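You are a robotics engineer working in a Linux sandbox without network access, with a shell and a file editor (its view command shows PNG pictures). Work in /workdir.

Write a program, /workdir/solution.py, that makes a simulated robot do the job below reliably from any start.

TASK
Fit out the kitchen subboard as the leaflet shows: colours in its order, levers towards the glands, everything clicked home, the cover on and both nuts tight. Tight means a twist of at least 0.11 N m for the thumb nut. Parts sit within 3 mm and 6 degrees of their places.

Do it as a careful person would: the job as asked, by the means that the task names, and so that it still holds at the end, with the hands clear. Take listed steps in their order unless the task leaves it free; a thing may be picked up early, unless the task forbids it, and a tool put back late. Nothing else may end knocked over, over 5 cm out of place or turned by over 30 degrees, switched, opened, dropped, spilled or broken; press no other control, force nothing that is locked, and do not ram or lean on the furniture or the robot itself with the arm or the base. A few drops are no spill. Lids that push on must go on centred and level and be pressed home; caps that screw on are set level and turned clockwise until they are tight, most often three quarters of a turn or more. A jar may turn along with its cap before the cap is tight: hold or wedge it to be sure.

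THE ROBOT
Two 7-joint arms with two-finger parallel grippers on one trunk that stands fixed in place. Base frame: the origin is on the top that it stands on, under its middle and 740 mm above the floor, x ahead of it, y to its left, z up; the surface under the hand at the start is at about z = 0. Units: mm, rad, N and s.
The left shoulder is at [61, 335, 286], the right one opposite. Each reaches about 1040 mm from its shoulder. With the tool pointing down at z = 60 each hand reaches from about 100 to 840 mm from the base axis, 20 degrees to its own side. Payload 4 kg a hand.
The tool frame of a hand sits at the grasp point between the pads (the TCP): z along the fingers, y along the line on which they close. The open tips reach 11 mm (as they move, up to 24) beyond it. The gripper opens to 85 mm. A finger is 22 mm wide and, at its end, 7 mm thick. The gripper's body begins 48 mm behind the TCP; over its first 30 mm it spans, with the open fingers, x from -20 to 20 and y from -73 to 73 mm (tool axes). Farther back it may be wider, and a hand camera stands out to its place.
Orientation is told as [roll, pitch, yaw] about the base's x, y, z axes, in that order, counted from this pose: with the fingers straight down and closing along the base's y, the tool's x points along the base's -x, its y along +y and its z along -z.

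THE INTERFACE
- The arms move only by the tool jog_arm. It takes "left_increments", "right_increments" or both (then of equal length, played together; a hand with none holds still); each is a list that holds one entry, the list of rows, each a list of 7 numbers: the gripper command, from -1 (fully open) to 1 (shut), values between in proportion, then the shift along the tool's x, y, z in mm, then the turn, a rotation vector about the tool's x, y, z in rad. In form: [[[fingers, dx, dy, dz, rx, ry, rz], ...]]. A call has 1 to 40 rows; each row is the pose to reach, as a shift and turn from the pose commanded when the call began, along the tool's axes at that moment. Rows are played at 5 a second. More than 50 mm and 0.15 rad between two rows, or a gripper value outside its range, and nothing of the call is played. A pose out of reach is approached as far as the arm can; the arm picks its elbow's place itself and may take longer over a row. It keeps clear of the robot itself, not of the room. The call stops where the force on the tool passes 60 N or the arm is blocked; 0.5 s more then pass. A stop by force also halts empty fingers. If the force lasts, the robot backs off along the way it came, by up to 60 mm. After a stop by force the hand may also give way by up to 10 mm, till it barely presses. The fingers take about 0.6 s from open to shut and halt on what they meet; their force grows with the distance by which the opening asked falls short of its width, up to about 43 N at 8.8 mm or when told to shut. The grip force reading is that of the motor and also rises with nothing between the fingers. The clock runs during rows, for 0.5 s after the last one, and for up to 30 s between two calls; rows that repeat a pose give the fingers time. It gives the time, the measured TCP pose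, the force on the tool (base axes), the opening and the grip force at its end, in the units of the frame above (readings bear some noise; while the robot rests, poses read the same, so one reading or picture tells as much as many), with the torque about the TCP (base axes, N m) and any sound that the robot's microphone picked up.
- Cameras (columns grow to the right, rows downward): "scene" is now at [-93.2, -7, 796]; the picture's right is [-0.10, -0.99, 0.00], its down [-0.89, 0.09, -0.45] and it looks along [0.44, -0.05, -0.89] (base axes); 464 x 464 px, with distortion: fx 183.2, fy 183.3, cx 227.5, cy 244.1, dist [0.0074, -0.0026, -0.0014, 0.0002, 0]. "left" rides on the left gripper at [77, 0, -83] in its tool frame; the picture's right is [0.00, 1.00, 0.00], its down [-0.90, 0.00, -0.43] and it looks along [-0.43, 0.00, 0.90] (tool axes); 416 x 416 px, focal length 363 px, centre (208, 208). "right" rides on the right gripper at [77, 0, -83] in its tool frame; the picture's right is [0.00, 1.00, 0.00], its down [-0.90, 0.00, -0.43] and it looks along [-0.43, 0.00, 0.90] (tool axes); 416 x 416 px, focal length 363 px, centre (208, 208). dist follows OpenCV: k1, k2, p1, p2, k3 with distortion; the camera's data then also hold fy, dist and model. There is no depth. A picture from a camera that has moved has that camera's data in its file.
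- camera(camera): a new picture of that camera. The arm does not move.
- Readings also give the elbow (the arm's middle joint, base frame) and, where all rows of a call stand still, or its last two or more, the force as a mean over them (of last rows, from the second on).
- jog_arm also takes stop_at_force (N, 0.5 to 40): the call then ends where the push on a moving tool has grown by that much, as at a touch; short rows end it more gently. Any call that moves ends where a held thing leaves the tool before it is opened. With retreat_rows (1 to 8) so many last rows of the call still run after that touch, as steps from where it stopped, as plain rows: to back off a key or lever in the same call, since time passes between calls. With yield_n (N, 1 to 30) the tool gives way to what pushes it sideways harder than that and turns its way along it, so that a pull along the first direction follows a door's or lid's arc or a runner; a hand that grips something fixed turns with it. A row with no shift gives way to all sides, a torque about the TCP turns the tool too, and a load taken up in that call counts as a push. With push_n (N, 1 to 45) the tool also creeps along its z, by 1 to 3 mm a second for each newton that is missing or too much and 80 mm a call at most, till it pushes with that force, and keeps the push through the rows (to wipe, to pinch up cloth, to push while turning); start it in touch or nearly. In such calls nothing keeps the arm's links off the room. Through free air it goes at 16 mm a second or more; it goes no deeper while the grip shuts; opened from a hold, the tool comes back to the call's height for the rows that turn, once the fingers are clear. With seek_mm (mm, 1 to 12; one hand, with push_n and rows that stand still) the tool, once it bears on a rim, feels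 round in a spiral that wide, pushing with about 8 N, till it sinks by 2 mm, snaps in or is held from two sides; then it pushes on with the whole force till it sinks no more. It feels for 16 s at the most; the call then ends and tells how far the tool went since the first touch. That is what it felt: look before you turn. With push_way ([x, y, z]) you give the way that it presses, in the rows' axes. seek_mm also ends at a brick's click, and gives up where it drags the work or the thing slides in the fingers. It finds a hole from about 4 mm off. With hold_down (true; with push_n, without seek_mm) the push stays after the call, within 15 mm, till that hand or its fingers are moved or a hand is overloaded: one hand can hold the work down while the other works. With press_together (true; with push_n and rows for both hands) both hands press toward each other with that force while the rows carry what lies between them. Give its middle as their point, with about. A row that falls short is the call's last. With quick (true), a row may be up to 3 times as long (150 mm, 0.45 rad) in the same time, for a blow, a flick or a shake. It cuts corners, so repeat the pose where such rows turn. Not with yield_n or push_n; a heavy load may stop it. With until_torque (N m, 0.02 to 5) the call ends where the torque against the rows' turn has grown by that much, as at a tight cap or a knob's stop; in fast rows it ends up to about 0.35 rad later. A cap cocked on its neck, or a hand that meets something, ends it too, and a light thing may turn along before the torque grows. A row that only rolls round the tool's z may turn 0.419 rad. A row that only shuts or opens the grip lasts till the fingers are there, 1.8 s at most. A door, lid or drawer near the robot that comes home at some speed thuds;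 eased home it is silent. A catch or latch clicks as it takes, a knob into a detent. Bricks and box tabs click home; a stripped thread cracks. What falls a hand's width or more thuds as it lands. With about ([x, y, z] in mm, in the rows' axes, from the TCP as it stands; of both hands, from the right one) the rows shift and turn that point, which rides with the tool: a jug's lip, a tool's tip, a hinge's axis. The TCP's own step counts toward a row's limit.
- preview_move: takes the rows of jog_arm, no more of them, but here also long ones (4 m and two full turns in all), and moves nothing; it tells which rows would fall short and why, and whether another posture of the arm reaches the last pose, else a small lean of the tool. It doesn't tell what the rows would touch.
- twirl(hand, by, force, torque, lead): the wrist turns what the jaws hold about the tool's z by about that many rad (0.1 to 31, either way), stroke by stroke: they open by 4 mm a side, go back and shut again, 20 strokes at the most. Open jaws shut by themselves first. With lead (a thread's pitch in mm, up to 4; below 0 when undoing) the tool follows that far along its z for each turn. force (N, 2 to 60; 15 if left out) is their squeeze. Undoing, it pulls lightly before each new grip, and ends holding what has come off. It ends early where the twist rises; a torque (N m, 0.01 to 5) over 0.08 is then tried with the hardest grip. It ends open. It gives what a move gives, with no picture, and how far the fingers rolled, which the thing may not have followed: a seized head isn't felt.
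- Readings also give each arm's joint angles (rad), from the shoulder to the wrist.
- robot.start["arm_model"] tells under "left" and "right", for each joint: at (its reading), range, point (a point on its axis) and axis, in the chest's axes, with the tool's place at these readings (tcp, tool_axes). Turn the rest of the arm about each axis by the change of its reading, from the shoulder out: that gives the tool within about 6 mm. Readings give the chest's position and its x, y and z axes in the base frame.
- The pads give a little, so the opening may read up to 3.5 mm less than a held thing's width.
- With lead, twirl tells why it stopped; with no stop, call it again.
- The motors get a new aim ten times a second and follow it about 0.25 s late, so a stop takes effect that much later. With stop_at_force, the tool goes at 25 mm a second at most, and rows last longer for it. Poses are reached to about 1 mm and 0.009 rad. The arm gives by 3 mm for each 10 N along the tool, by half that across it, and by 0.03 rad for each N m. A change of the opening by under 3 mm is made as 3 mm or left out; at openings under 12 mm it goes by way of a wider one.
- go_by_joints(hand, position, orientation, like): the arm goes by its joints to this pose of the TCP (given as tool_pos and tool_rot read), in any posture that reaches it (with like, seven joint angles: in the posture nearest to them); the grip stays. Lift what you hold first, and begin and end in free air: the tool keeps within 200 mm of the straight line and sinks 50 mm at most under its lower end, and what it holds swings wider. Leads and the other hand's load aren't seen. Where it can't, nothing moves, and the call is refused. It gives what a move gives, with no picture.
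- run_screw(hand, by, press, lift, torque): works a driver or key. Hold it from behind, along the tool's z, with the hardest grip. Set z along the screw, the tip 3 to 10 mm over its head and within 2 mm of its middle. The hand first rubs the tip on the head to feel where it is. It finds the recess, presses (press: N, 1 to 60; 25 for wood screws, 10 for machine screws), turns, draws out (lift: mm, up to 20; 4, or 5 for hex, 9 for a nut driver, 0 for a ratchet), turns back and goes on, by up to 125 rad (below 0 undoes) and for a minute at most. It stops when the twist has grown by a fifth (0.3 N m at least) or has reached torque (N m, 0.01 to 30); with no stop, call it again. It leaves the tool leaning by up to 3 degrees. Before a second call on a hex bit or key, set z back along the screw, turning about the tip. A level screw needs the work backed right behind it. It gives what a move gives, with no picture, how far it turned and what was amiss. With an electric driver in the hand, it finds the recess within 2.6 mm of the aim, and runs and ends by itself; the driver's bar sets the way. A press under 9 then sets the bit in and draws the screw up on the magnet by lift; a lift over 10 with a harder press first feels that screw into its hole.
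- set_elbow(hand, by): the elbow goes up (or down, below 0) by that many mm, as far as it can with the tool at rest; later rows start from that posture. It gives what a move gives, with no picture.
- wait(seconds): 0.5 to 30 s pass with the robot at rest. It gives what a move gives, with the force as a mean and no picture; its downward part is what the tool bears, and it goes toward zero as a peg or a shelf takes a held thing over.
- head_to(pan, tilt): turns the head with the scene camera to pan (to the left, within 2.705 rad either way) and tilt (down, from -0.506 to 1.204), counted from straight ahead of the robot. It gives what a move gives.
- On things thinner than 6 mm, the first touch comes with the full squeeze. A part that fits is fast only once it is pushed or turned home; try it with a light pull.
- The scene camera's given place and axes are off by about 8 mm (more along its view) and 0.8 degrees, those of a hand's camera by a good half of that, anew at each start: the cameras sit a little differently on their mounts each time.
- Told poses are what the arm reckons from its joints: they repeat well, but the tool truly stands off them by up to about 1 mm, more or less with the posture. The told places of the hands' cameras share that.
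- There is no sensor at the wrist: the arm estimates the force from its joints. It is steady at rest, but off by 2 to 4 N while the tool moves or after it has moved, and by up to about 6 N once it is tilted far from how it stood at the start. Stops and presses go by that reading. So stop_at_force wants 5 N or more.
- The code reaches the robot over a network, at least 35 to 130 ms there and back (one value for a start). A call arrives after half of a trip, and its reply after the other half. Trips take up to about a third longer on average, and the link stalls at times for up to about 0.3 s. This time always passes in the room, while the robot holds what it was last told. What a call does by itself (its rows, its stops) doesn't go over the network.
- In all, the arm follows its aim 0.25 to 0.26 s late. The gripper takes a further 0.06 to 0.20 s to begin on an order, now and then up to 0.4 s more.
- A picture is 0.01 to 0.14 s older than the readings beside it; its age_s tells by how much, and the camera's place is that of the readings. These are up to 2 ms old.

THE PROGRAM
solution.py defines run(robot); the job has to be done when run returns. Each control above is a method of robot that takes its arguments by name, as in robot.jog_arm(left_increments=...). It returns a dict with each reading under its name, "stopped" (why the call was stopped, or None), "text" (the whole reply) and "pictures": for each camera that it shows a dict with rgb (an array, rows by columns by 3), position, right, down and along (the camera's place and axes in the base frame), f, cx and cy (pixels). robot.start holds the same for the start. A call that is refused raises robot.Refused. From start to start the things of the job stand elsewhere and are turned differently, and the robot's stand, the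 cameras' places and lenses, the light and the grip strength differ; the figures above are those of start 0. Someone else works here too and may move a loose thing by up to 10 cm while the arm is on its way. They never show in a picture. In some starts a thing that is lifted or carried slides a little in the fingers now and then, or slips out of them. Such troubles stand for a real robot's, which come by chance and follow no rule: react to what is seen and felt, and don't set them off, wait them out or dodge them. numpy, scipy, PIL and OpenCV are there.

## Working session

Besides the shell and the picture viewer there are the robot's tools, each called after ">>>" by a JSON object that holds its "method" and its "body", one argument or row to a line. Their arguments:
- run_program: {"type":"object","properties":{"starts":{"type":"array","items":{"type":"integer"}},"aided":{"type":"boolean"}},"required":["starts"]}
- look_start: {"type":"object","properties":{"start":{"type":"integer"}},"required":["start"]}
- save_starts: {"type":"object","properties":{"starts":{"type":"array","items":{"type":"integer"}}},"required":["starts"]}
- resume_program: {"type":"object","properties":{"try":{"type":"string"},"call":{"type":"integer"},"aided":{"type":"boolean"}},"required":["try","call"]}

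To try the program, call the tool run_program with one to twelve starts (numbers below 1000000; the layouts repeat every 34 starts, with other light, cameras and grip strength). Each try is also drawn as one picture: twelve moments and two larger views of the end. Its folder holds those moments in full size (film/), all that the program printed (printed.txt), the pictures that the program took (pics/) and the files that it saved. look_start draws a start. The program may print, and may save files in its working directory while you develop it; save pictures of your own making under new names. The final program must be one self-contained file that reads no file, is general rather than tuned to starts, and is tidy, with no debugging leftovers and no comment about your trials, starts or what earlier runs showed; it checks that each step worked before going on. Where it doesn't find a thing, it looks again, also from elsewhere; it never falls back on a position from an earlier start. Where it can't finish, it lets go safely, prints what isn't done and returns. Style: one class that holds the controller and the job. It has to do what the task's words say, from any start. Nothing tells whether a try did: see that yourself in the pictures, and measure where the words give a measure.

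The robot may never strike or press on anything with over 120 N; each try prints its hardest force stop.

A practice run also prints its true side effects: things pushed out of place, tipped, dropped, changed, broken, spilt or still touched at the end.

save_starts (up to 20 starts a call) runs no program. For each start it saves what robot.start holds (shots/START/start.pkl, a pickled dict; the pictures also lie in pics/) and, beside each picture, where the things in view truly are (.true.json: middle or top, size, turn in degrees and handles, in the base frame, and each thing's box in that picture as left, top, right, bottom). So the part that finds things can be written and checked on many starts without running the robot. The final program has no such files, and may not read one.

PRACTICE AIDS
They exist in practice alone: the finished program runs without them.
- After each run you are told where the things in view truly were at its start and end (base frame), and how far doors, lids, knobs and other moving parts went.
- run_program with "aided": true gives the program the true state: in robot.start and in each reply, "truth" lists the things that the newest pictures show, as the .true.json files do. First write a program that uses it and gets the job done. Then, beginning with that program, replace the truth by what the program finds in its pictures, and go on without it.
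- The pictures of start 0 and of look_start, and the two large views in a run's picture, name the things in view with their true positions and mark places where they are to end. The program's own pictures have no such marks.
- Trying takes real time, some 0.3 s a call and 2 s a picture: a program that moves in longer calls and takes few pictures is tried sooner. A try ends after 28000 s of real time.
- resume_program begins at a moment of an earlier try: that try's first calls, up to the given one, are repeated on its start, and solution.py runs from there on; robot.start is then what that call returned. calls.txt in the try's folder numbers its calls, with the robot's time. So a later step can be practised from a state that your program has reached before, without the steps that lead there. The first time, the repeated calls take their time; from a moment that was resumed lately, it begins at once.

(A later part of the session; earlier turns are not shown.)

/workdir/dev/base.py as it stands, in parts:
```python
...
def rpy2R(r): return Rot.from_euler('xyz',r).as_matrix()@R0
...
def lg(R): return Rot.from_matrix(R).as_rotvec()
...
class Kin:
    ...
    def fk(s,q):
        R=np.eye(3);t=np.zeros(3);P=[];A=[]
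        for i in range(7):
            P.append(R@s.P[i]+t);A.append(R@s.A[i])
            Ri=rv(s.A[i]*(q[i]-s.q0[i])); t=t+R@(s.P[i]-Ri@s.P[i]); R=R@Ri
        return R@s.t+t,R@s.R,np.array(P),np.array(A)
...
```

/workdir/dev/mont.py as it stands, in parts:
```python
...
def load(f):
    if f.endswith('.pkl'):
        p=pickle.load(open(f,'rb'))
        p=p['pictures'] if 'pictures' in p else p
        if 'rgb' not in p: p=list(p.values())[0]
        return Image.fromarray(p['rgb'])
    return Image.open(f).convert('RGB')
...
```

```bash
mkdir -p /workdir/dev/src; cd /workdir/dev/src; cat > 00_head.py <<'EOF'
"""Fits out the kitchen subboard: bars, glands, rail modules, end bracket, cover and nuts.

The head camera finds the enclosure and the leaflet. Each hand camera is calibrated on the
enclosure and then finds the parts by matching their shapes. Every part is looked at closely,
stood up or moved to an open spot if need be, measured in the fingers, fitted by touch and checked.

Lengths are in mm and poses are 4 x 4 matrices, in the base frame unless said otherwise. The
enclosure's own frame has x along the rail, y from the glands to the bar holders, and z up.
"""
import itertools
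import math
from functools import lru_cache
from types import SimpleNamespace as Record

import cv2
import numpy as np
from scipy.spatial.transform import Rotation

# ------------------------------------------------------------------------------------- geometry

X, Y, Z = np.eye(3)
TOOL_DOWN = np.diag([-1.0, 1.0, -1.0, 1.0])
MOST_PLANES = 14


def pose(position=(0, 0, 0), turn=(0, 0, 0)):
    """A pose from a position and a rotation vector."""
    result = np.eye(4)
    result[:3, :3] = cv2.Rodrigues(np.asarray(turn, float))[0]
    result[:3, 3] = position
    return result


def turned(axis, angle):
    return pose(turn=axis * angle)


def inverse(frame):
    result = np.eye(4)
    result[:3, :3] = frame[:3, :3].T
    result[:3, 3] = -frame[:3, 3] @ frame[:3, :3]
    return result


def moved(frame, points):
    return np.asarray(points) @ frame[:3, :3].T + frame[:3, 3]


def turn_of(frame):
    return Rotation.from_matrix(frame[:3, :3]).as_rotvec()


def apart(first, second):
    """The distance and the angle between two poses."""
    cosine = (np.sum(first[:3, :3] * second[:3, :3]) - 1) / 2
    return math.dist(first[:3, 3], second[:3, 3]), math.acos(min(1.0, max(-1.0, cosine)))


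def wrapped(angle):
    return (angle + math.pi) % math.tau - math.pi


def grid(*axes):
    return np.stack(np.meshgrid(*axes, indexing="ij"), -1).reshape(-1, len(axes))


def prism(outline, span, paint, axis=2):
    """A solid: the convex hull of an outline, drawn out along an axis."""
    ring = cv2.convexHull(np.float32(outline))[:, 0].astype(float)
    order = ([2, 0, 1], [0, 2, 1], [0, 1, 2])[axis]
    low, high = (np.c_[ring, np.full(len(ring), end)][:, order] for end in sorted(span))
    middle, along = (low + high).mean(0) / 2, np.eye(3)[axis]
    normals = np.vstack([-along, along, np.cross(np.roll(low, -1, 0) - low, along)])
    anchors = np.vstack([low[0], high[0], low])
    normals *= np.sign(((anchors - middle) * normals).sum(1))[:, None]
    normals /= np.linalg.norm(normals, axis=1)[:, None]
    edges = np.stack([np.vstack([low, high, low]),
                      np.vstack([np.roll(low, -1, 0), np.roll(high, -1, 0), high])], 1)
    return Record(planes=np.c_[normals, (normals * anchors).sum(1)], corners=np.vstack([low, high]),
                  edges=edges, paint=paint)


def block(x, y, z, paint):
    """A solid box. Each side is a pair of limits, or a number for a span around zero."""
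    x, y, z = (side if isinstance(side, tuple) else (-side, side) for side in (x, y, z))
    return prism(list(itertools.product(x, y)), z, paint)


def column(x, y, radius, z, paint):
    angles = np.arange(12) * math.tau / 12
    return prism(np.c_[x + radius * np.cos(angles), y + radius * np.sin(angles)], z, paint)


def body_of(solids):
    """Solids stacked into arrays for casting rays."""
    centres = np.array([solid.corners.mean(0) for solid in solids])
    return Record(
        planes=np.array([np.resize(solid.planes, (MOST_PLANES, 4)) for solid in solids]),
        paints=np.array([solid.paint for solid in solids]), centres=centres,
        radii=np.array([np.linalg.norm(solid.corners - centre, axis=1).max()
                        for solid, centre in zip(solids, centres)]))


def placed(frame, body):
    normals = body.planes[..., :3] @ frame[:3, :3].T
    planes = np.dstack([normals, body.planes[..., 3] + normals @ frame[:3, 3]])
    return Record(planes=planes, paints=body.paints, centres=moved(frame, body.centres),
                  radii=body.radii)


def joined(bodies):
    return Record(**{name: np.concatenate([getattr(body, name) for body in bodies])
                     for name in ("planes", "paints", "centres", "radii")})


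def beam(start, end, radius):
    """A round bar between two points, as a body."""
    way = np.subtract(end, start)
    length = np.linalg.norm(way)
    axis = np.cross(Z, way) + 1e-9 * X
    frame = pose(start, axis / np.linalg.norm(axis) * math.acos(way[2] / length))
    return placed(frame, body_of([column(0, 0, radius, (0, length), OTHER)]))


def cast(body, origins, rays, margin=0.0):
    """Where unit rays first meet a body grown by a margin: distance, paint and face normal."""
    origins, rays = np.broadcast_arrays(origins, rays)
    ahead = rays @ body.centres.T - (rays * origins).sum(1)[:, None]
    squared = (body.centres ** 2).sum(1) - 2 * origins @ body.centres.T
    squared += (origins ** 2).sum(1)[:, None] - ahead ** 2
    ray, solid = np.nonzero(squared < (body.radii + 2 * margin + 0.1) ** 2)
    planes = body.planes[solid]
    slope = np.einsum("nkj,nj->nk", planes[..., :3], rays[ray])
    slope[abs(slope) < 1e-9] = 1e-9
    steps = (planes[..., 3] + margin - np.einsum("nkj,nj->nk", planes[..., :3], origins[ray])) / slope
    entries = np.where(slope < 0, steps, -np.inf)
    entry, leave = entries.max(1), np.where(slope > 0, steps, np.inf).min(1)
    hits = np.nonzero((entry < leave) & (leave > 0))[0]
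    hits = hits[np.argsort(-entry[hits])]
    distance, paint = np.full(len(rays), 1e6), np.full(len(rays), TABLE)
    normal = np.zeros((len(rays), 3))
    distance[ray[hits]] = np.maximum(entry[hits], 0)
    paint[ray[hits]] = body.paints[solid[hits]]
    normal[ray[hits]] = planes[hits, entries[hits].argmax(1), :3]
    return distance, paint, normal


def heights(body, points, margin):
    """How high a body grown by a margin reaches over or under each point; 0 on the bare table."""
    return np.maximum(2000 - cast(body, points * (1, 1, 0) + 2000 * Z, -Z, margin)[0], 0)


def along_edges(solids, spacing):
    """Points spread along the edges of solids, and the edges' directions there."""
    edges = np.vstack([solid.edges for solid in solids])
    ways = edges[:, 1] - edges[:, 0]
    lengths = np.linalg.norm(ways, axis=1)
    counts = np.round(lengths / spacing + 0.25).astype(int)
    index = np.repeat(np.arange(len(edges)), counts)
    shares = np.concatenate([(np.arange(count) + 0.5) / max(count, 1) for count in counts])
    return edges[index, 0] + ways[index] * shares[:, None], ways[index] / lengths[index, None]


def outline_points(solids, spacing):
    return np.vstack([along_edges(solids, spacing)[0]] + [solid.corners for solid in solids])


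EOF
cat > 10_shapes.py <<'EOF'
# ---------------------------------------------------------------------------------------- shapes

TABLE, WHITE, GREY, DARK, BRASS, RED, GREEN, BLUE, YELLOW, ORANGE, TINT, OTHER = range(12)
COLOUR_NAMES = {None: "", DARK: "black ", RED: "red ", GREEN: "green ", BLUE: "blue ",
                YELLOW: "yellow ", ORANGE: "orange "}
SIDES = (-1, 1)
TABLE_X, TABLE_Y = (-700, 700), (-400, 480)
WALL_X, WALL_Y = -770, 520
NOTCHES, HOLDERS, STUDS = (-63, -21, 21, 63), {BLUE: -42, GREEN: 42}, ((-116, -64), (116, 64))


def shape(name, solids, spacing, grips=(), tints=(None,), folds=1):
    """A thing's model, with its origin under its middle.

    grips: the face pairs that may be pinched, as (axis, limits in x, y and z).
    tints: the colours that its TINT solids come in. folds: its symmetry about z.
    """
    corners = np.vstack([solid.corners for solid in solids])
    low, high = corners.min(0), corners.max(0)
    return Record(name=name, body=body_of(solids), edges=along_edges(solids, spacing),
                  outline=outline_points(solids, 3 * spacing), low=low, high=high,
                  middle=(low + high) / 2, radius=np.linalg.norm(high - low) / 2, tints=tints,
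                  grips=[(axis, np.array(limits, float)) for axis, *limits in grips], folds=folds,
                  symmetries=[turned(Z, math.tau * k / folds) for k in range(folds)])


def rail_feet(half, outer, paint):
    outline = ((17.8, 5), (17.8, 1.5), (19.3, 0), (outer - 1.5, 0), (outer, 1.5), (outer, 5))
    return [prism([(side * y, z) for y, z in outline], (-half, half), paint, 0) for side in SIDES]


def module_shape(name, half, lever, label, tints):
    width = (-half, half)
    solids = [block(half, 42.5, (5, 49), WHITE), block(half, 22.3, (48, 68), WHITE),
              block(lever, (-17, -7.5), (68, 76), TINT), block(half - 1.2, label, (67, 68.1), TINT),
              block(half - 1.2, (-18, 1), (67, 68.1), DARK)] + rail_feet(half, 42.5, WHITE)
    grips = [(1, width, (-22.3, 22.3), (49, 68)), (0, width, (-22.3, 22.3), (20, 68)),
             (0, width, (-42.5, 42.5), (5, 49))]
    grips += [(2, width, ends, (0, 49)) for ends in ((-42.5, -23), (23, 42.5))]
    return shape(name, solids, 2, grips, tints)


def enclosure_shape():
    solids = [block(140, 90, (0, 4), GREY), block(140, (87, 90), (0, 30), GREY),
              block(140, (-90, -87), (0, 10), GREY), block(131.5, 12.5, (0, 5), OTHER),
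              block((-118, -108.5), 22, (8.5, 40), GREY), block(108, (-57, -45), (0, 4.2), WHITE)]
    cuts = [-140] + [x + side * 11.3 for x in NOTCHES for side in SIDES] + [140]
    solids += [block(span, (-90, -87), (0, 30), GREY) for span in zip(cuts[::2], cuts[1::2])]
    for side in SIDES:
        solids += [block((side * 137, side * 140), 90, (0, 30), GREY),
                   block(131.5, (side * 12.5, side * 17.5), (10.5, 11.5), OTHER)]
        solids += [block((side * 140, side * 156), (y - 9, y + 9), (0, 3), OTHER) for y in (-60, 60)]
    for colour, x in HOLDERS.items():
        solids += [block((x - 31.6, x + 31.6), (51.4, 72.6), (0, 18), GREY),
                   block((x - 20, x + 20), (58, 66), (17, 18.1), colour)]
        for side in SIDES:
            solids.append(block((x + side * 28.5, x + side * 31.6), (51.4, 72.6), (0, 22), GREY))
            solids += [block((x + side * 12, x + side * 31.6), y, (0, 22), GREY)
                       for y in ((51.4, 54.5), (69.5, 72.6))]
    for x, y in STUDS:
        solids += [column(x, y, 8.1, (0, 57), GREY), column(x, y, 2.8, (57, 71.5), OTHER)]
    return shape("enclosure", solids, 4)


def cover_shape():
    solids = []
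    for side in SIDES:
        solids += [block(140, (side * 23.3, side * 90), (29.5, 32.5), WHITE),
                   block((side * 109, side * 140), 90, (29.5, 32.5), WHITE),
                   block(140, (side * 87, side * 90), (0, 32.5), WHITE),
                   block((side * 137, side * 140), 90, (0, 32.5), WHITE),
                   block(29, (side * 47.2, side * 57.2), (32.5, 46), WHITE),
                   column(side * 116, side * 64, 3.9, (31, 32.6), DARK)]
    ribs = [(1, (-29, 29), ends, (32.5, 46)) for ends in ((-57.2, -47.2), (47.2, 57.2))]
    return shape("cover", solids, 5, ribs, folds=2)


def gland_shape():
    solids = [block(10.7, 5.5, (0, 20), DARK)]
    solids += [block(14, (side * 1.85, side * 5.5), (0, 20), DARK) for side in SIDES]
    grips = [(axis, (-14, 14), (-5.5, 5.5), (0, 20)) for axis in (1, 0, 2)]
    return shape("gland", solids, 1.5, grips, folds=2)


ENCLOSURE, COVER, GLAND = enclosure_shape(), cover_shape(), gland_shape()
BREAKER = module_shape("breaker", 8.75, 5.8, (10.5, 21), (GREEN, BLUE, ORANGE, YELLOW))
MODULE = module_shape("module", 17.75, 15, (13.8, 20.8), (RED, DARK))
BAR = shape("bar", [block(28, 7, (0, 13), TINT), block(26, 4, (13, 21), BRASS)], 2,
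            [(axis, (-28, 28), (-7, 7), (0, 13)) for axis in (1, 0)]
            + [(2, (-26, 26), (-4, 4), (0, 21))], (BLUE, GREEN), folds=2)
BRACKET = shape("end bracket", [block(5, 26, (5, 34), GREY)] + rail_feet(5, 26, GREY), 2,
                [(axis, (-5, 5), (-26, 26), (0, 34)) for axis in (1, 0, 2)], folds=2)
NUT = shape("thumb nut", [column(0, 0, 12.9, (3, 16), DARK), column(0, 0, 7, (0, 3), DARK),
                          column(0, 0, 3.2, (15, 16.1), OTHER)], 1.5,
            [(1, (-6, 6), (-12.5, 12.5), (3, 16)), (2, (-7, 7), (-7, 7), (0, 16))], folds=12)
LEAFLET = shape("leaflet", [prism([(0, 0), (4, 0), (153, 263), (149, 265)], (-210, 210), WHITE, 0),
                            block(210, (0, 193), (0, 3), WHITE)], 10)


EOF
cat > 20_robot.py <<'EOF'
# ----------------------------------------------------------------------------------------- robot

SHOULDERS = {"left": np.array([61.0, 335.0, 286.0]), "right": np.array([61.0, -335.0, 286.0])}
UPPER_ARM, FOREARM, HAND_LENGTH = 421.0, 314.4, 309.5
NEAREST_WRIST, FARTHEST_WRIST = 252.0, 722.0
WIDEST_OPENING = 85.0
MAST_PLATE = body_of([block((-105, 70), 28, (84, 103), OTHER)])
TRUNK = joined([MAST_PLATE, beam((0, 0, 0), (0, 0, 85), 45), beam((-72, 0, 85), (-72, 0, 127), 18),
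                beam((0, 0, 90), (-160, 0, 780), 17)]
               + [beam(shoulder * (1, 1, 0), shoulder + 50 * Z, 56) for shoulder in SHOULDERS.values()])


def tip_reach(opening):
    """How far the fingertips stand out beyond the TCP."""
    return 57.15 * math.sqrt(1 - (opening / 114.3 - 0.0924) ** 2) - 32.4


@lru_cache(None)
def hand_model(opening):
    """The gripper with its camera and wrist, in the tool frame."""
    tip, pad = tip_reach(opening), opening / 2
    fingers = []
    links = [block(20, 22, (-100, -48), OTHER), column(0, 0, 40, (-170, -99), OTHER),
             column(0, 0, 48, (-350, -170), OTHER), block((-56, -32), 19, (-119, -79), OTHER),
             block((66, 99), 14, (-114, -81), OTHER), block((35, 85), 46, (-166, -141), OTHER)]
    knuckle = [(pad + 1, tip - 37), (pad + 13, tip - 37), (pad + 31, tip - 43),
               (max(pad + 31, 66), -60), (68, -93), (6, -93)]
    for side in SIDES:
        fingers += [block(11, (side * pad, side * (pad + 7.5)), (tip - 37.5, tip), OTHER),
                    block(11, (side * (pad + 7), side * (pad + 12.5)), (tip - 37, tip - 7), OTHER)]
        links.append(prism([(side * y, z) for y, z in knuckle], (-19.5, 19.5), OTHER, 0))
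    tips = outline_points(fingers, 5)
    return Record(body=body_of(fingers + links), sparse=outline_points(fingers + links, 40),
                  points=np.vstack([tips, outline_points(links[-2:], 9),
                                    outline_points(links[:-2], 24)]))


def posture(hand, tool):
    """Joint angles, elbow and wrist for a tool pose with the elbow up; None if out of reach."""
    wrist = tool[:3, 3] - HAND_LENGTH * tool[:3, 2]
    dx, dy, dz = wrist - SHOULDERS[hand]
    span, bearing = math.hypot(dx, dy, dz), math.atan2(dy, dx)
    if not NEAREST_WRIST <= span <= FARTHEST_WRIST or abs(bearing) > 2.85:
        return None
    bend = math.acos((span ** 2 - UPPER_ARM ** 2 - FOREARM ** 2) / (2 * UPPER_ARM * FOREARM))
    lean = math.acos(dz / span) - math.atan2(FOREARM * math.sin(bend),
                                             UPPER_ARM + FOREARM * math.cos(bend))
    outward = np.array([math.cos(bearing), math.sin(bearing), 0])
    sine, cosine = math.sin(lean + bend), math.cos(lean + bend)
    local = np.array([cosine * outward - sine * Z, (-outward[1], outward[0], 0),
                      sine * outward + cosine * Z]) @ tool[:3, :3]
    swing, pitch = math.atan2(local[1, 2], local[0, 2]), math.acos(min(1.0, local[2, 2]))
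    roll = math.atan2(local[2, 1], -local[2, 0])
    if abs(swing) > 1.9 or not 0.2 < pitch < 1.9 or abs(roll) > 2.8:
        return None
    elbow = SHOULDERS[hand] + UPPER_ARM * (math.sin(lean) * outward + math.cos(lean) * Z)
    return Record(angles=[-bearing, lean, 0.0, bend, swing, pitch, roll], elbow=elbow, wrist=wrist,
                  ease=min(span - NEAREST_WRIST, FARTHEST_WRIST - span, 150 * (2.8 - abs(roll)),
                           150 * (1.9 - pitch), 150 * (pitch - 0.2)))


def arm_coordinates(hand, tool, roll):
    """A tool pose as bearing and radius of the wrist, height, two tilts and the tool's heading.

    The heading is counted so that it never passes the stop of the wrist's roll joint.
    """
    dx, dy, _ = tool[:3, 3] - HAND_LENGTH * tool[:3, 2] - SHOULDERS[hand]
    local = turned(Z, -math.atan2(dy, dx)) @ tool
    axis = np.cross(-Z, local[:3, 2])
    tilt = axis * math.atan2(np.linalg.norm(axis), -local[2, 2]) / max(np.linalg.norm(axis), 1e-9)
    level = pose(turn=-tilt) @ local
    heading = wrapped(math.atan2(level[1, 0], level[0, 0]) + roll) - roll
    return np.array([math.atan2(dy, dx), math.hypot(dx, dy), tool[2, 3], tilt[0], tilt[1], -heading])


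def tool_pose(hand, coordinates):
    """The inverse of arm_coordinates, with the wrist kept within the arm's reach."""
    bearing, radius, height, tilt_x, tilt_y, roll = coordinates
    tool = turned(Z, bearing) @ pose(turn=(tilt_x, tilt_y, 0)) @ turned(Z, math.pi - roll) @ TOOL_DOWN
    rise = height - HAND_LENGTH * tool[2, 2] - SHOULDERS[hand][2]
    least, most = (math.sqrt(max(span ** 2 - rise ** 2, 0)) for span in (NEAREST_WRIST, FARTHEST_WRIST))
    radius = min(max(radius, least), most)
    tool[:3, 3] = SHOULDERS[hand] + HAND_LENGTH * tool[:3, 2]
    tool[:3, 3] += (radius * math.cos(bearing), radius * math.sin(bearing), rise)
    return tool


EOF
cd ..; cat src/00_head.py src/10_shapes.py src/20_robot.py > /tmp/core.py; cat > /tmp/t.py <<'EOF'
import sys;sys.path[:0]=['/workdir/dev','/tmp']
from base import *
import core as C, time
st=pickle.load(open('/workdir/shots/0/start.pkl','rb'))
rng=np.random.default_rng(0)
for h in('left','right'):
  k=Kin(st,h); print(k.A.round(2)[:,2],k.P[[1,3,5]].round(1))
  for i in range(8):
    T=C.pose([rng.uniform(250,500),rng.uniform(-200,200),100],[rng.normal()*.4,rng.normal()*.4,0])@C.turned(C.Z,rng.uniform(-3,3))@C.TOOL_DOWN
    p=C.posture(h,T)
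    if p is None: continue
    t,R,P,A=k.fk(p.angles); c=C.arm_coordinates(h,T,p.angles[6])
    print(np.round(p.angles,2),(t-T[:3,3]).round(),lg(R.T@T[:3,:3]).round(2),c.round(2),abs(C.tool_pose(h,c)-T).max().round(4))
print(len(C.hand_model(40).points),len(C.hand_model(40).sparse))
EOF
python3 /tmp/t.py
```

```text
[-1.    0.    0.94 -0.17 -0.13  0.   -1.  ] [[ 60.6 335.2 285.9]
 [196.4 320.4 683.9]
 [441.8 127.8 645.1]]
[0.88 0.77 0.   1.54 0.54 1.02 2.46] [-2. -6. -0.] [-0.    0.    3.14] [ -0.88 524.71 100.     0.46   0.11  -0.35] 0.0
[ 0.49  0.4   0.    2.22 -0.32  0.64  0.24] [-2. -6. -0.] [0.   0.   3.14] [ -0.49 321.14 100.    -0.19   0.09   3.12] 0.0
[ 1.04  0.64  0.    1.74 -0.43  0.65 -1.4 ] [-2. -6. -0.] [0.   0.   3.14] [ -1.04 469.52 100.    -0.26  -0.16   1.41] 0.0
[ 0.7   0.79  0.    1.38 -0.21  1.1  -0.74] [-2. -6. -0.] [0.   0.   3.14] [ -0.7  558.82 100.    -0.19   0.12   2.29] 0.0
[ 0.73  0.67  0.    1.68 -0.29  1.01  0.3 ] [-2. -6. -0.] [ 0.   -0.    3.14] [ -0.73 486.4  100.    -0.25   0.2    3.26] 0.0
[ 1.    0.   -0.88  0.38  0.2   0.    1.  ] [[  58.1 -335.1  285.9]
 [ 240.6 -406.7  658.3]
 [ 493.  -228.6  599.4]]
[-0.25  0.68  0.    1.88  0.77  0.94  0.32] [  -1. -521.   -0.] [ 0.    1.24 -1.81] [  0.25 435.99 100.     0.6    0.17  -2.24] 0.0
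[-0.04  1.1   0.    1.27  0.73  1.62 -2.26] [  -1. -446.   -0.] [-0.   -1.52 -1.26] [  0.04 595.37 100.     0.82   0.69  -5.09] 0.0
[-0.46  0.73  0.    1.54  0.13  1.11  1.37] [  -1. -455.   -0.] [-0.   -0.   -1.17] [  0.46 520.35 100.     0.12   0.24  -1.7 ] 0.0
[-0.14  0.66  0.    1.88  0.72  0.93  1.97] [  -1. -424.   -0.] [0.   1.13 1.3 ] [  0.14 435.23 100.     0.56   0.18  -0.64] 0.0
[-0.96  0.68  0.    1.74  0.12  0.25  0.85] [   -0. -1006.    -0.] [-0.    1.18 -2.81] [  0.96 472.65 100.     0.03  -0.47  -2.18] 0.0
[-1.19  0.9   0.    1.32 -0.44  1.36  1.62] [   0. -761.   -0.] [-0.   -1.44 -2.47] [  1.19 579.79 100.    -0.44   0.39   4.57] 0.0
800 408
```

```bash
cd /workdir/dev; python3 - <<'EOF'
import re
f='src/20_robot.py'; s=open(f).read()
s=s.replace("roll = math.atan2(local[2, 1], -local[2, 0])","roll = math.atan2(-local[2, 1], local[2, 0])")
s=s.replace("""    return Record(angles=[-bearing, lean, 0.0, bend, swing, pitch, roll], elbow=elbow, wrist=wrist,
                  ease=min(span - NEAREST_WRIST, FARTHEST_WRIST - span, 150 * (2.8 - abs(roll)),
                           150 * (1.9 - pitch), 150 * (pitch - 0.2)))
""","""    ease = min(span - NEAREST_WRIST, FARTHEST_WRIST - span, 150 * (2.8 - abs(roll)),
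               150 * (1.9 - pitch), 150 * (pitch - 0.2))
    side = MIRROR[hand]
    return Record(angles=[-side * bearing, lean, 0.0, bend, side * swing, pitch, side * roll],
                  roll=roll, elbow=elbow, wrist=wrist, ease=ease)
""")
s=s.replace("UPPER_ARM, FOREARM, HAND","MIRROR = {\"left\": 1, \"right\": -1}\nUPPER_ARM, FOREARM, HAND",1)
s=s.replace("""    heading = wrapped(math.atan2(level[1, 0], level[0, 0]) + roll) - roll
    return np.array([math.atan2(dy, dx), math.hypot(dx, dy), tool[2, 3], tilt[0], tilt[1], -heading])
""","""    roll += wrapped(-math.atan2(level[1, 0], level[0, 0]) - roll)
    return np.array([math.atan2(dy, dx), math.hypot(dx, dy), tool[2, 3], tilt[0], tilt[1], roll])
""")
s=s.replace("""two tilts and the tool's heading.

    The heading is counted so that it never passes the stop of the wrist's roll joint.""","""two tilts and the tool's roll.

    The roll is counted like the last joint's angle, so that a path never passes that joint's stop.""")
open(f,'w').write(s)
EOF
cat src/00_head.py src/10_shapes.py src/20_robot.py > /tmp/core.py; sed -i 's/p.angles\[6\])/p.roll)/' /tmp/t.py; python3 /tmp/t.py | tail -12; python3 - <<'EOF'
import pickle,numpy as np,sys
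sys.path.insert(0,'/workdir/dev')
from base import *
for i in range(0,20,3):
    s=pickle.load(open(f'/workdir/shots/{i}/start.pkl','rb'))
    for h in('left','right'):
        p=s['pictures'][h]; R=rpy2R(s[h+'_tool_rot']); Rc=np.array([p['right'],p['down'],p['along']]).T
        print(i,h,round(p['f'],1),p['cx'],p['rgb'].shape[0],(R.T@(np.array(p['position'])-s[h+'_tool_pos'])).round(1),(R.T@Rc)[:,2].round(3),end=' | ')
    print()
EOF
```

```text
[ 0.88  0.77  0.    1.54  0.54  1.02 -0.69] [-2. -6. -0.] [ 0.  0. -0.] [ -0.88 524.71 100.     0.46   0.11  -0.35] 0.0
[ 1.04  0.64  0.    1.74 -0.43  0.65  1.74] [-2. -6. -0.] [ 0. -0. -0.] [ -1.04 469.52 100.    -0.26  -0.16   1.41] 0.0
[ 0.7   0.79  0.    1.38 -0.21  1.1   2.4 ] [-2. -6. -0.] [ 0. -0. -0.] [ -0.7  558.82 100.    -0.19   0.12   2.29] 0.0
[ 1.    0.   -0.88  0.38  0.2   0.    1.  ] [[  58.1 -335.1  285.9]
 [ 240.6 -406.7  658.3]
 [ 493.  -228.6  599.4]]
[ 0.04  1.1   0.    1.27 -0.73  1.62 -0.88] [-1.  6.  0.] [ 0. -0.  0.] [  0.04 595.37 100.     0.82   0.69   1.19] 0.0
[ 0.46  0.73  0.    1.54 -0.13  1.11  1.77] [-2.  6. -0.] [ 0.  0. -0.] [  0.46 520.35 100.     0.12   0.24  -1.7 ] 0.0
[ 0.14  0.66  0.    1.88 -0.72  0.93  1.17] [-1.  6. -0.] [ 0. -0. -0.] [  0.14 435.23 100.     0.56   0.18  -0.64] 0.0
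[ 0.96  0.68  0.    1.74 -0.12  0.25  2.29] [-2.  6. -0.] [-0.  0. -0.] [  0.96 472.65 100.     0.03  -0.47  -2.18] 0.0
[1.19 0.9  0.   1.32 0.44 1.36 1.52] [-2.  5. -0.] [-0.  0. -0.] [  1.19 579.79 100.    -0.44   0.39  -1.72] 0.0
800 408
0 left 363.0 208.0 416 [ 75.5   0.  -82.8] [-0.429 -0.001  0.903] | 0 right 363.0 208.0 416 [ 77.7   0.3 -82.7] [-0.429 -0.001  0.903] | 
3 left 363.0 208.0 416 [ 76.6  -1.  -83.2] [-0.429 -0.001  0.903] | 3 right 363.0 208.0 416 [ 76.8   0.5 -82.5] [-0.429 -0.     0.903] | 
6 left 363.0 208.0 416 [ 76.3   0.4 -82.9] [-0.431  0.001  0.902] | 6 right 363.0 208.0 416 [ 77.2  -0.1 -82.9] [-0.43   0.001  0.903] | 
9 left 363.0 208.0 416 [ 77.9   0.1 -83. ] [-0.429  0.002  0.903] | 9 right 363.0 208.0 416 [ 76.5  -0.7 -82.2] [-0.43   0.001  0.903] | 
12 left 363.0 208.0 416 [ 76.9   0.7 -83.1] [-0.431 -0.001  0.902] | 12 right 363.0 208.0 416 [ 77.4  -0.5 -82.8] [-0.432 -0.     0.902] | 
15 left 363.0 208.0 416 [ 79.4   0.8 -82.2] [-0.429 -0.     0.904] | 15 right 363.0 208.0 416 [ 74.7  -0.6 -79. ] [-0.429  0.     0.903] | 
18 left 363.0 208.0 416 [ 76.3   1.  -82.8] [-0.431 -0.     0.903] | 18 right 363.0 208.0 416 [ 77.2  -0.6 -82.7] [-0.429  0.     0.903] | 
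```

```bash
cd /workdir/dev/src; cat > 30_vision.py <<'EOF'
# ---------------------------------------------------------------------------------------- vision

NOMINAL_MOUNT = pose((77, 0, -83), -0.4445 * Y) @ turned(Z, math.pi / 2)


def view_of(picture):
    """A picture without distortion, with its camera's told pose."""
    camera = pose(picture["position"])
    axes = np.transpose([picture["right"], picture["down"], picture["along"]])
    camera[:3, :3] = Rotation.from_matrix(axes).as_matrix()
    focal = np.array([picture["f"], picture.get("fy", picture["f"])])
    centre = np.array([picture["cx"], picture["cy"]]) - 0.5
    rgb = np.ascontiguousarray(picture["rgb"], np.uint8)
    if "dist" in picture:
        lens = np.array([[focal[0], 0, centre[0]], [0, focal[1], centre[1]], [0, 0, 1]])
        rgb = cv2.undistort(rgb, lens, np.array(picture["dist"], float))
    return Record(camera=camera, focal=focal, centre=centre, rgb=rgb, size=np.array(rgb.shape[1::-1]))


def projected(view, points, camera=None):
    """The pixels of points; far outside the picture for those behind the camera."""
    camera = view.camera if camera is None else camera
    local = (points - camera[:3, 3]) @ camera[:3, :3]
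    return local[..., :2] / np.maximum(local[..., 2:], 1e-3) * view.focal + view.centre


def rays_through(view, pixels, camera=None):
    camera = view.camera if camera is None else camera
    rays = np.c_[(pixels - view.centre) / view.focal, np.ones(len(pixels))] @ camera[:3, :3].T
    return rays / np.linalg.norm(rays, axis=1)[:, None]


def within(view, pixels, border=0):
    return ((pixels >= border) & (pixels <= view.size - 1 - border)).all(-1)


def looked_up(image, pixels):
    """The values of an image at the pixels nearest to those given."""
    columns, rows = (np.clip(pixels[..., k] + 0.5, 0, image.shape[1 - k] - 1).astype(int) for k in (0, 1))
    return image[rows, columns]


def at_places(points, places):
    """Model points laid out at each of the places (x, y, yaw)."""
    cosine, sine = np.cos(places[:, 2:]), np.sin(places[:, 2:])
    x, y, z = points.T
    return np.stack(np.broadcast_arrays(places[:, :1] + cosine * x - sine * y,
                                        places[:, 1:2] + sine * x + cosine * y, z), -1)


def on_table(place):
    return pose((place[0], place[1], 0), place[2] * Z)


def overview(view):
    """How colourless and how light each pixel is, compared with the table ahead of the robot."""
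    logs = np.log(view.rgb + np.float32(8))
    warmth, light = logs[..., 0] - logs[..., 2], logs.mean(2)
    ahead = projected(view, grid(np.arange(100, 500, 8), np.arange(-400, 400, 8), [0]))
    table = looked_up(warmth, ahead) > np.percentile(looked_up(warmth, ahead), 40)
    warmth, light = (image - np.median(looked_up(image, ahead[table])) for image in (warmth, light))
    return np.clip(-2 * warmth, 0, 1), light


def spot_enclosure(view):
    """Likely poses of the enclosure in a head picture, best first; each may be back to front."""
    plain, light = overview(view)
    pattern = np.ones((49, 69), np.float32)
    pattern[5:-5, 5:-5] = 0
    pattern /= -pattern.sum()
    pattern[8:-8, 8:-8] = 1 / (33 * 53)
    steps = np.arange(-900.0, 901, 5)
    found = []
    for yaw in np.radians(np.arange(0, 180, 2.5)):
        points = moved(turned(Z, yaw), np.dstack([*np.meshgrid(steps, steps), np.full((361, 361), 20)]))
        pixels = projected(view, points)
        score, glare = (cv2.matchTemplate(looked_up(image, pixels), pattern, cv2.TM_CCORR)
                        for image in (plain, light))
        score -= 0.6 * np.maximum(glare, 0)
        score[points[24:-24, 34:-34, 0] < 100] = -1
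        row, across = np.unravel_index(score.argmax(), score.shape)
        found.append((score.max(), *points[row + 24, across + 34, :2], yaw))
    return [on_table(place) for _, *place in sorted(found, reverse=True)]


def spot_leaflet(view, enclosure):
    """The score and the pose of the leaflet behind the enclosure in a head picture."""
    plain, light = overview(view)
    white = plain * np.clip(1 + 1.5 * light, 0, 1)
    slope = np.array([[1, 0, 0], [0, 0.49, 0.87]])
    across, up = np.linspace(-190, 190, 16), np.linspace(15, 290, 10)
    inner = np.vstack([grid(across, [8, 150, 296]), grid([-202, 202], up)]) @ slope
    outer = np.vstack([grid(across, [-12], [0]), np.vstack([grid(across, [316]), grid([-222, 222], up)]) @ slope])
    best = (-1, None)
    for yaw in np.radians(np.arange(-24, 25, 2)):
        places = grid(np.arange(-180, 181, 6), np.arange(90, 280, 6), [yaw])
        inside, outside = (looked_up(white, projected(view, moved(enclosure, at_places(points, places))))
                           for points in (inner, outer))
        scores = inside.mean(1) - outside.mean(1)
        if scores.max() > best[0]:
            best = (scores.max(), enclosure @ on_table(places[scores.argmax()]))
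    return best


EOF
cat > 50_motion.py <<'EOF'
# ------------------------------------------------------------------------------------------- job

class Fitter:
    """The controller and the job."""

    def __init__(self, robot):
        self.robot = robot
        self.reading = dict(robot.start)
        self.arms = {hand: Record(hand=hand, aim=self.tool(hand), mount=NOMINAL_MOUNT, held=None,
                                  opening=min(self.reading[hand + "_gripper_width"], WIDEST_OPENING),
                                  parked=False)
                     for hand in SHOULDERS}
        self.enclosure = self.leaflet = None
        self.things = []

    # ---- readings and moves

    def call(self, control, **arguments):
        reply = getattr(self.robot, control)(**arguments)
        self.reading.update(reply, heard=reply.get("heard") or "")
        return reply

    def tool(self, hand):
        """The measured pose of a hand."""
        tool = pose(self.reading[hand + "_tool_pos"])
        tool[:3, :3] = Rotation.from_euler("xyz", self.reading[hand + "_tool_rot"]).as_matrix()
        return tool @ TOOL_DOWN

    def follow(self, arm, poses, step=42.0, rest=1, **options):
        """Moves a hand through poses. Returns whether it got to the last one without a stop."""
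        rows, last = [], arm.aim
        for target in poses:
            distance, angle = apart(last, target)
            count = max(1, math.ceil(max(distance / step, angle / 0.14)))
            turn = turn_of(inverse(last) @ target)
            for share in np.arange(1, count + 1) / count:
                rows.append(pose(share * (target - last)[:3, 3]) @ last @ pose(turn=share * turn))
            last = target
        rows += [last] * rest
        grip = 1 - 2 * arm.opening / WIDEST_OPENING
        arm.parked = False
        while rows:
            batch = list(itertools.takewhile(lambda row: apart(arm.aim, row)[1] < 2.9, rows[:40]))
            rows = rows[len(batch):]
            steps = [inverse(arm.aim) @ row for row in batch]
            increments = [[grip, *step[:3, 3].tolist(), *turn_of(step).tolist()] for step in steps]
            reply = self.call("jog_arm", **{arm.hand + "_increments": [increments]}, **options)
            tool = self.tool(arm.hand)
            distance, angle = apart(batch[-1], tool)
            if reply["stopped"] or distance > 1.8 or angle > 0.016:
                arm.aim = tool
            else:
                error = inverse(batch[-1]) @ tool
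                arm.aim = batch[-1] @ pose(0.3 * error[:3, 3], 0.3 * turn_of(error))
            if reply["stopped"] or distance > 6 or angle > 0.06:
                return False
        return True

    def obstacles(self, without=None):
        """All that stands on the table, as one body."""
        things = [thing for thing in [self.enclosure, self.leaflet] + self.things
                  if thing and thing is not without and thing.pose is not None]
        return joined([TRUNK] + [placed(thing.pose, thing.shape.body) for thing in things])

    def inside_walls(self, points, margin=0.0):
        local = moved(inverse(self.enclosure.pose), points)
        return local[..., 0].min() > WALL_X + margin and local[..., 1].max() < WALL_Y - margin

    def route(self, arm, goal):
        """Poses that lead a hand and its load round the shoulder to a goal, over all in the way."""
        roll = MIRROR[arm.hand] * self.reading[arm.hand + "_joint angles"][6]
        start = arm_coordinates(arm.hand, arm.aim, roll)
        end = arm_coordinates(arm.hand, goal, posture(arm.hand, goal).roll)
        length = np.linalg.norm((end - start) * ((start[1] + end[1]) / 2, 1, 0, 300, 300, 100))
        shares = np.linspace(0, 1, int(length / 24) + 2)
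        points = hand_model(round(arm.held.width if arm.held else arm.opening)).sparse
        if arm.held:
            points = np.vstack([points, moved(arm.held.pose, arm.held.thing.shape.outline)])
        world, choices = self.obstacles(), []
        for bulge in (0, -80, 80, -180, -320):
            path = start + np.outer(shares, end - start)
            path[:, 1] += bulge * np.sin(math.pi * shares)
            swept = np.array([moved(tool_pose(arm.hand, row), points) for row in path])
            tops = heights(world, swept.reshape(-1, 3), 14).reshape(len(path), -1)
            needed = path[:, 2] + np.maximum((np.maximum(tops, 10) + 6 - swept[..., 2]).max(1), 0)
            needed = np.max([needed, np.r_[needed[1:], 0], np.r_[0, needed[:-1]]], 0)
            path[:, 2] = np.minimum(np.maximum.accumulate(needed), np.maximum.accumulate(needed[::-1])[::-1])
            cost = path[:, 2].max() - max(start[2], end[2]) + 1000 * (not self.inside_walls(swept, -15))
            choices.append((cost + abs(bulge) / 2, path))
            if cost < 90:
                break
        path = min(choices, key=lambda choice: choice[0])[1]
        poses = [tool_pose(arm.hand, row) for row in path]
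        lift, drop = int(path[0, 2] > start[2] + 5), int(path[-1, 2] > end[2] + 5)
        return poses[:1] * 2 * lift + poses[1:] + poses[-1:] * drop + [goal]

    def travel(self, arm, goal):
        """Takes a hand through free air to a pose, with the other arm out of the way."""
        for other in self.arms.values():
            if other is not arm:
                self.park(other)
        return self.swing(arm, goal)

    def swing(self, arm, goal):
        arrived = self.follow(arm, self.route(arm, goal), rest=2)
        return arrived

    def park(self, arm):
        """Folds an arm away to its own side, as far as the walls allow."""
        if arm.parked:
            return
        for bearing in MIRROR[arm.hand] * np.radians(np.arange(95, -40, -15)):
            goal = tool_pose(arm.hand, (bearing, 265, 340, 0, 0, 0))
            if self.inside_walls(moved(goal, hand_model(85).sparse), 20):
                break
        self.swing(arm, goal)
        arm.parked = True

    # ---- looking

    def picture(self, arm):
        """A view from a hand's camera."""
        view = view_of(self.call("camera", camera=arm.hand)["pictures"][arm.hand])
        view.tool = view.camera @ inverse(NOMINAL_MOUNT)
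        view.tool[:3, 3] = self.reading[arm.hand + "_tool_pos"]
        view.camera = view.tool @ arm.mount
        return view

    def viewpoints(self, arm, point, distances, slants=(0.0, 0.25, 0.45), turns=12):
        """Tool poses from which a hand's camera has a point in the middle of its picture."""
        world, points = self.obstacles(), hand_model(85).sparse
        for distance, slant, yaw in itertools.product(distances, slants, np.arange(turns) * math.tau / turns):
            tool = turned(Z, yaw) @ turned(Y, 0.4445 - slant) @ TOOL_DOWN
            camera = tool @ NOMINAL_MOUNT
            tool[:3, 3] = point - distance * camera[:3, 2] - camera[:3, 3]
            stance = posture(arm.hand, tool)
            if stance and stance.ease > 10:
                hand = moved(tool, points)
                if self.inside_walls(hand, 10) and (hand[:, 2] > heights(world, hand, 20) + 10).all():
                    yield tool

    def find_enclosure(self):
        """Draws the arms in, and finds the enclosure and the leaflet with the head camera."""
        for arm in self.arms.values():
            roll = MIRROR[arm.hand] * self.reading[arm.hand + "_joint angles"][6]
            now = arm_coordinates(arm.hand, arm.aim, roll)
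            self.follow(arm, [tool_pose(arm.hand, (now[0], now[1], 380, 0, 0, now[5])),
                              tool_pose(arm.hand, (now[0], 265, 380, 0, 0, now[5]))])
        view = view_of(self.call("camera", camera="scene")["pictures"]["scene"])
        found = spot_enclosure(view)[0]
        choices = [(*spot_leaflet(view, way), way) for way in (found, found @ turned(Z, math.pi))]
        _, leaflet, enclosure = max(choices, key=lambda choice: choice[0])
        self.enclosure, self.leaflet = Record(shape=ENCLOSURE, pose=enclosure), Record(shape=LEAFLET, pose=leaflet)

    def calibration_poses(self, arm, count=7):
        """Views of the enclosure that differ as much as they can, in an order that is quick to visit."""
        middle = moved(self.enclosure.pose, 20 * Z)
        world = joined([TRUNK, placed(self.leaflet.pose, LEAFLET.body)])
        choices = []
        for tool in self.viewpoints(arm, middle, (270, 370), (-0.25, 0.0, 0.25, 0.45, 0.7), 16):
            camera = tool @ NOMINAL_MOUNT
            if tool[2, 3] > 150 and cast(world, camera[:3, 3], camera[:3, 2][None], 25)[0][0] > math.dist(camera[:3, 3], middle):
                choices.append(tool)
        traits = np.array([np.r_[tool[:3, 0], 1.6 * tool[:3, 2], tool[2, 3] / 200] for tool in choices])
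        chosen = [int(np.argmin([tool[2, 2] for tool in choices]))]
        while len(chosen) < min(count, len(choices)):
            chosen.append(int(np.linalg.norm(traits[:, None] - traits[chosen], axis=2).min(1).argmax()))
        return self.in_order(arm, [choices[k] for k in chosen])

    def in_order(self, arm, tools):
        """Tool poses sorted so that each is the nearest to the one before."""
        ordered, last = [], arm.aim
        left = list(tools)
        while left:
            last = left.pop(int(np.argmin([self.effort(arm, last, tool) for tool in left])))
            ordered.append(last)
        return ordered

    def effort(self, arm, start, goal):
        """About how many seconds a move takes."""
        first, second = (arm_coordinates(arm.hand, tool, 0.0) for tool in (start, goal))
        return np.linalg.norm((second - first) * (2, 0.005, 0.005, 1.4, 1.4, 1.4))

    def survey_poses(self, lens, looks=2):
        """Views, by hand, that between them show each spot of the table twice."""
        cells = moved(self.enclosure.pose, grid(np.arange(-660, 661, 40), np.arange(-380, 421, 40), [15]))
        world = joined([TRUNK, placed(self.leaflet.pose, LEAFLET.body)])
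        choices = []
        for arm in self.arms.values():
            for point in moved(self.enclosure.pose, grid(np.linspace(-560, 560, 9), np.linspace(-300, 340, 5), [0])):
                for tool in self.viewpoints(arm, point, (440,), (0.05, 0.35), 8):
                    camera = tool @ NOMINAL_MOUNT
                    pixels = projected(lens, cells, camera)
                    rays = cells - camera[:3, 3]
                    ranges = np.linalg.norm(rays, axis=1)
                    seen = within(lens, pixels, 25) & (pixels[:, 1] < 290) & (-rays[:, 2] > 0.76 * ranges)
                    seen[seen] = cast(world, camera[:3, 3], (rays / ranges[:, None])[seen], 6)[0] > ranges[seen]
                    choices.append((arm.hand, tool, seen))
        shown = np.array([seen for _, _, seen in choices], float)
        places = np.array([moved(tool, NOMINAL_MOUNT[:3, 3]) for _, tool, _ in choices])
        counts, chosen = np.zeros(len(cells)), []
        while True:
            gains = shown @ np.where(counts == 0, 1.0, 0.4 * (counts < looks))
            for k in chosen:
                gains[np.linalg.norm(places - places[k], axis=1) < 110] = 0
            if gains.max() < 6:
                break
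            chosen.append(int(gains.argmax()))
            counts += shown[chosen[-1]]
        return {hand: [choices[k][1] for k in chosen if choices[k][0] == hand] for hand in self.arms}


EOF
cd ..; cat > e4.py <<'EOF'
import pickle,time
class Dbg(Fitter):
    n=0
    def call(self,control,**a):
        r=super().call(control,**a); self.last=r; return r
    def shot(self,arm,tool,tag):
        ok=self.travel(arm,tool); st=posture(arm.hand,tool); stop=self.last['stopped']
        v=self.picture(arm)
        print(tag,arm.hand,ok,stop,self.reading['clock'],tool[:3,3].round(),np.round(apart(tool,self.tool(arm.hand)),3),'elbow',round(math.dist(st.elbow,self.reading[arm.hand+'_elbow'])),np.round(st.angles,1),np.round(self.reading[arm.hand+'_joint angles'],1),file=self.log,flush=True)
        pickle.dump({k:v for k,v in self.reading.items() if k!='text'},open('v%02d_%s.pkl'%(self.n,tag),'wb')); self.n+=1
        return v
def run(robot):
    t=time.time()
    f=Dbg(robot); f.log=open('log.txt','w'); f.find_enclosure()
    pickle.dump(dict(f.reading,enc=f.enclosure.pose,leaf=f.leaflet.pose),open('scene.pkl','wb'))
    lens=view_of(robot.start['pictures']['left'])
    plan=f.survey_poses(lens)
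    for h in('right','left'):
        arm=f.arms[h]
        for tool in f.calibration_poses(arm): f.shot(arm,tool,'cal')
        for tool in f.in_order(arm,plan[h]): f.shot(arm,tool,'sur')
    print('views',f.n,'real',round(time.time()-t))
EOF
cat src/*.py > /tmp/core.py; cat > /tmp/t.py <<'EOF'
import sys;sys.path[:0]=['/tmp']
from core import *
import pickle,time
out=[]
for i in range(20):
    st=pickle.load(open(f'/workdir/shots/{i}/start.pkl','rb'))
    f=Fitter(Record(start=st)); t=time.time()
    view=view_of(st['pictures']['scene']); found=spot_enclosure(view)[0]
    ch=[(*spot_leaflet(view, way), way) for way in (found, found @ turned(Z, math.pi))]
    s,leaf,enc=max(ch,key=lambda c:c[0]); l=inverse(enc)@leaf
    f.enclosure, f.leaflet = Record(shape=ENCLOSURE, pose=enc), Record(shape=LEAFLET, pose=leaf)
    t1=time.time(); plan=f.survey_poses(view_of(st['pictures']['left'])) if i%4==1 else {}; t2=time.time()
    print(i,[round(c[0],2) for c in ch],enc[:2,3].round(),np.degrees(turn_of(enc)[2]).round(),l[:2,3].round(),np.degrees(turn_of(l)[2]).round(),round(t1-t,1),round(t2-t1,1),{h:len(v) for h,v in plan.items()},[len(f.calibration_poses(a)) for a in f.arms.values()])
    im=cv2.resize(view.rgb,None,fx=2,fy=2)
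    for T,S in((enc,ENCLOSURE),(leaf,LEAFLET)):
        for p in projected(view,moved(T,S.outline[::3] if S is ENCLOSURE else S.edges[0])): cv2.circle(im,tuple((p*2+1).astype(int)),1,(255,0,0),-1)
    c=(projected(view,leaf[:3,3])*2).astype(int); out.append(im[c[1]-210:c[1]+150,c[0]-180:c[0]+180])
cv2.imwrite('/tmp/a.png',np.vstack([np.hstack(out[k:k+5]) for k in range(0,20,5)])[...,::-1])
EOF
python3 /tmp/t.py
```

```text
0 [np.float32(0.17), np.float32(0.64)] [ 330. -105.] -90.0 [-24. 192.] 2.0 1.4 0.0 {} [7, 7]
1 [np.float32(0.15), np.float32(0.72)] [325. -95.] -90.0 [ 60. 168.] -4.0 1.4 0.6 {'left': 12, 'right': 12} [7, 7]
2 [np.float32(0.21), np.float32(0.72)] [344. -95.] -88.0 [-36. 198.] -2.0 1.4 0.0 {} [7, 7]
3 [np.float32(0.16), np.float32(0.67)] [330. -10.] -90.0 [-18. 162.] -6.0 1.5 0.0 {} [7, 7]
4 [np.float32(0.14), np.float32(0.7)] [280. -40.] -90.0 [ 54. 186.] 4.0 1.4 0.0 {} [7, 7]
5 [np.float32(0.18), np.float32(0.69)] [ 320. -106.] -88.0 [-90. 138.] 4.0 1.4 0.5 {'left': 14, 'right': 10} [7, 7]
6 [np.float32(0.3), np.float32(0.61)] [ 325. -315.] -90.0 [ 90. 168.] 0.0 1.4 0.0 {} [7, 7]
7 [np.float32(0.21), np.float32(0.69)] [335. 110.] -90.0 [ 84. 192.] -2.0 1.4 0.0 {} [7, 7]
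8 [np.float32(0.28), np.float32(0.64)] [315. 205.] -90.0 [-90. 138.] -8.0 1.3 0.0 {} [7, 7]
9 [np.float32(0.28), np.float32(0.58)] [ 328. -296.] -88.0 [ 48. 180.] -10.0 1.4 0.5 {'left': 10, 'right': 14} [7, 7]
10 [np.float32(0.2), np.float32(0.79)] [ 260. -150.] -90.0 [-54. 144.] 2.0 1.3 0.0 {} [7, 7]
11 [np.float32(0.19), np.float32(0.74)] [315.  70.] -90.0 [  0. 198.] 0.0 1.4 0.0 {} [7, 7]
12 [np.float32(0.35), np.float32(0.64)] [325. 285.] -90.0 [-18. 174.] -2.0 1.4 0.0 {} [7, 7]
13 [np.float32(0.32), np.float32(0.69)] [338. 296.] -92.0 [-48. 192.] 4.0 1.4 0.5 {'left': 22, 'right': 3} [7, 7]
14 [np.float32(0.27), np.float32(0.69)] [330. 195.] -90.0 [ 72. 186.] 0.0 1.4 0.0 {} [7, 7]
15 [np.float32(0.15), np.float32(0.63)] [ 336. -105.] -92.0 [ 24. 198.] 6.0 1.5 0.0 {} [7, 7]
16 [np.float32(0.15), np.float32(0.73)] [ 330. -115.] -90.0 [-72. 174.] -4.0 1.3 0.0 {} [7, 7]
17 [np.float32(0.29), np.float32(0.57)] [360. 179.] -132.0 [-114.  186.] -6.0 1.4 0.5 {'left': 16, 'right': 6} [7, 7]
18 [np.float32(0.13), np.float32(0.77)] [325. -90.] -90.0 [ -6. 186.] 0.0 1.3 0.0 {} [7, 7]
19 [np.float32(0.21), np.float32(0.73)] [320. 100.] -90.0 [-18. 180.] 2.0 1.4 0.0 {} [7, 7]
```

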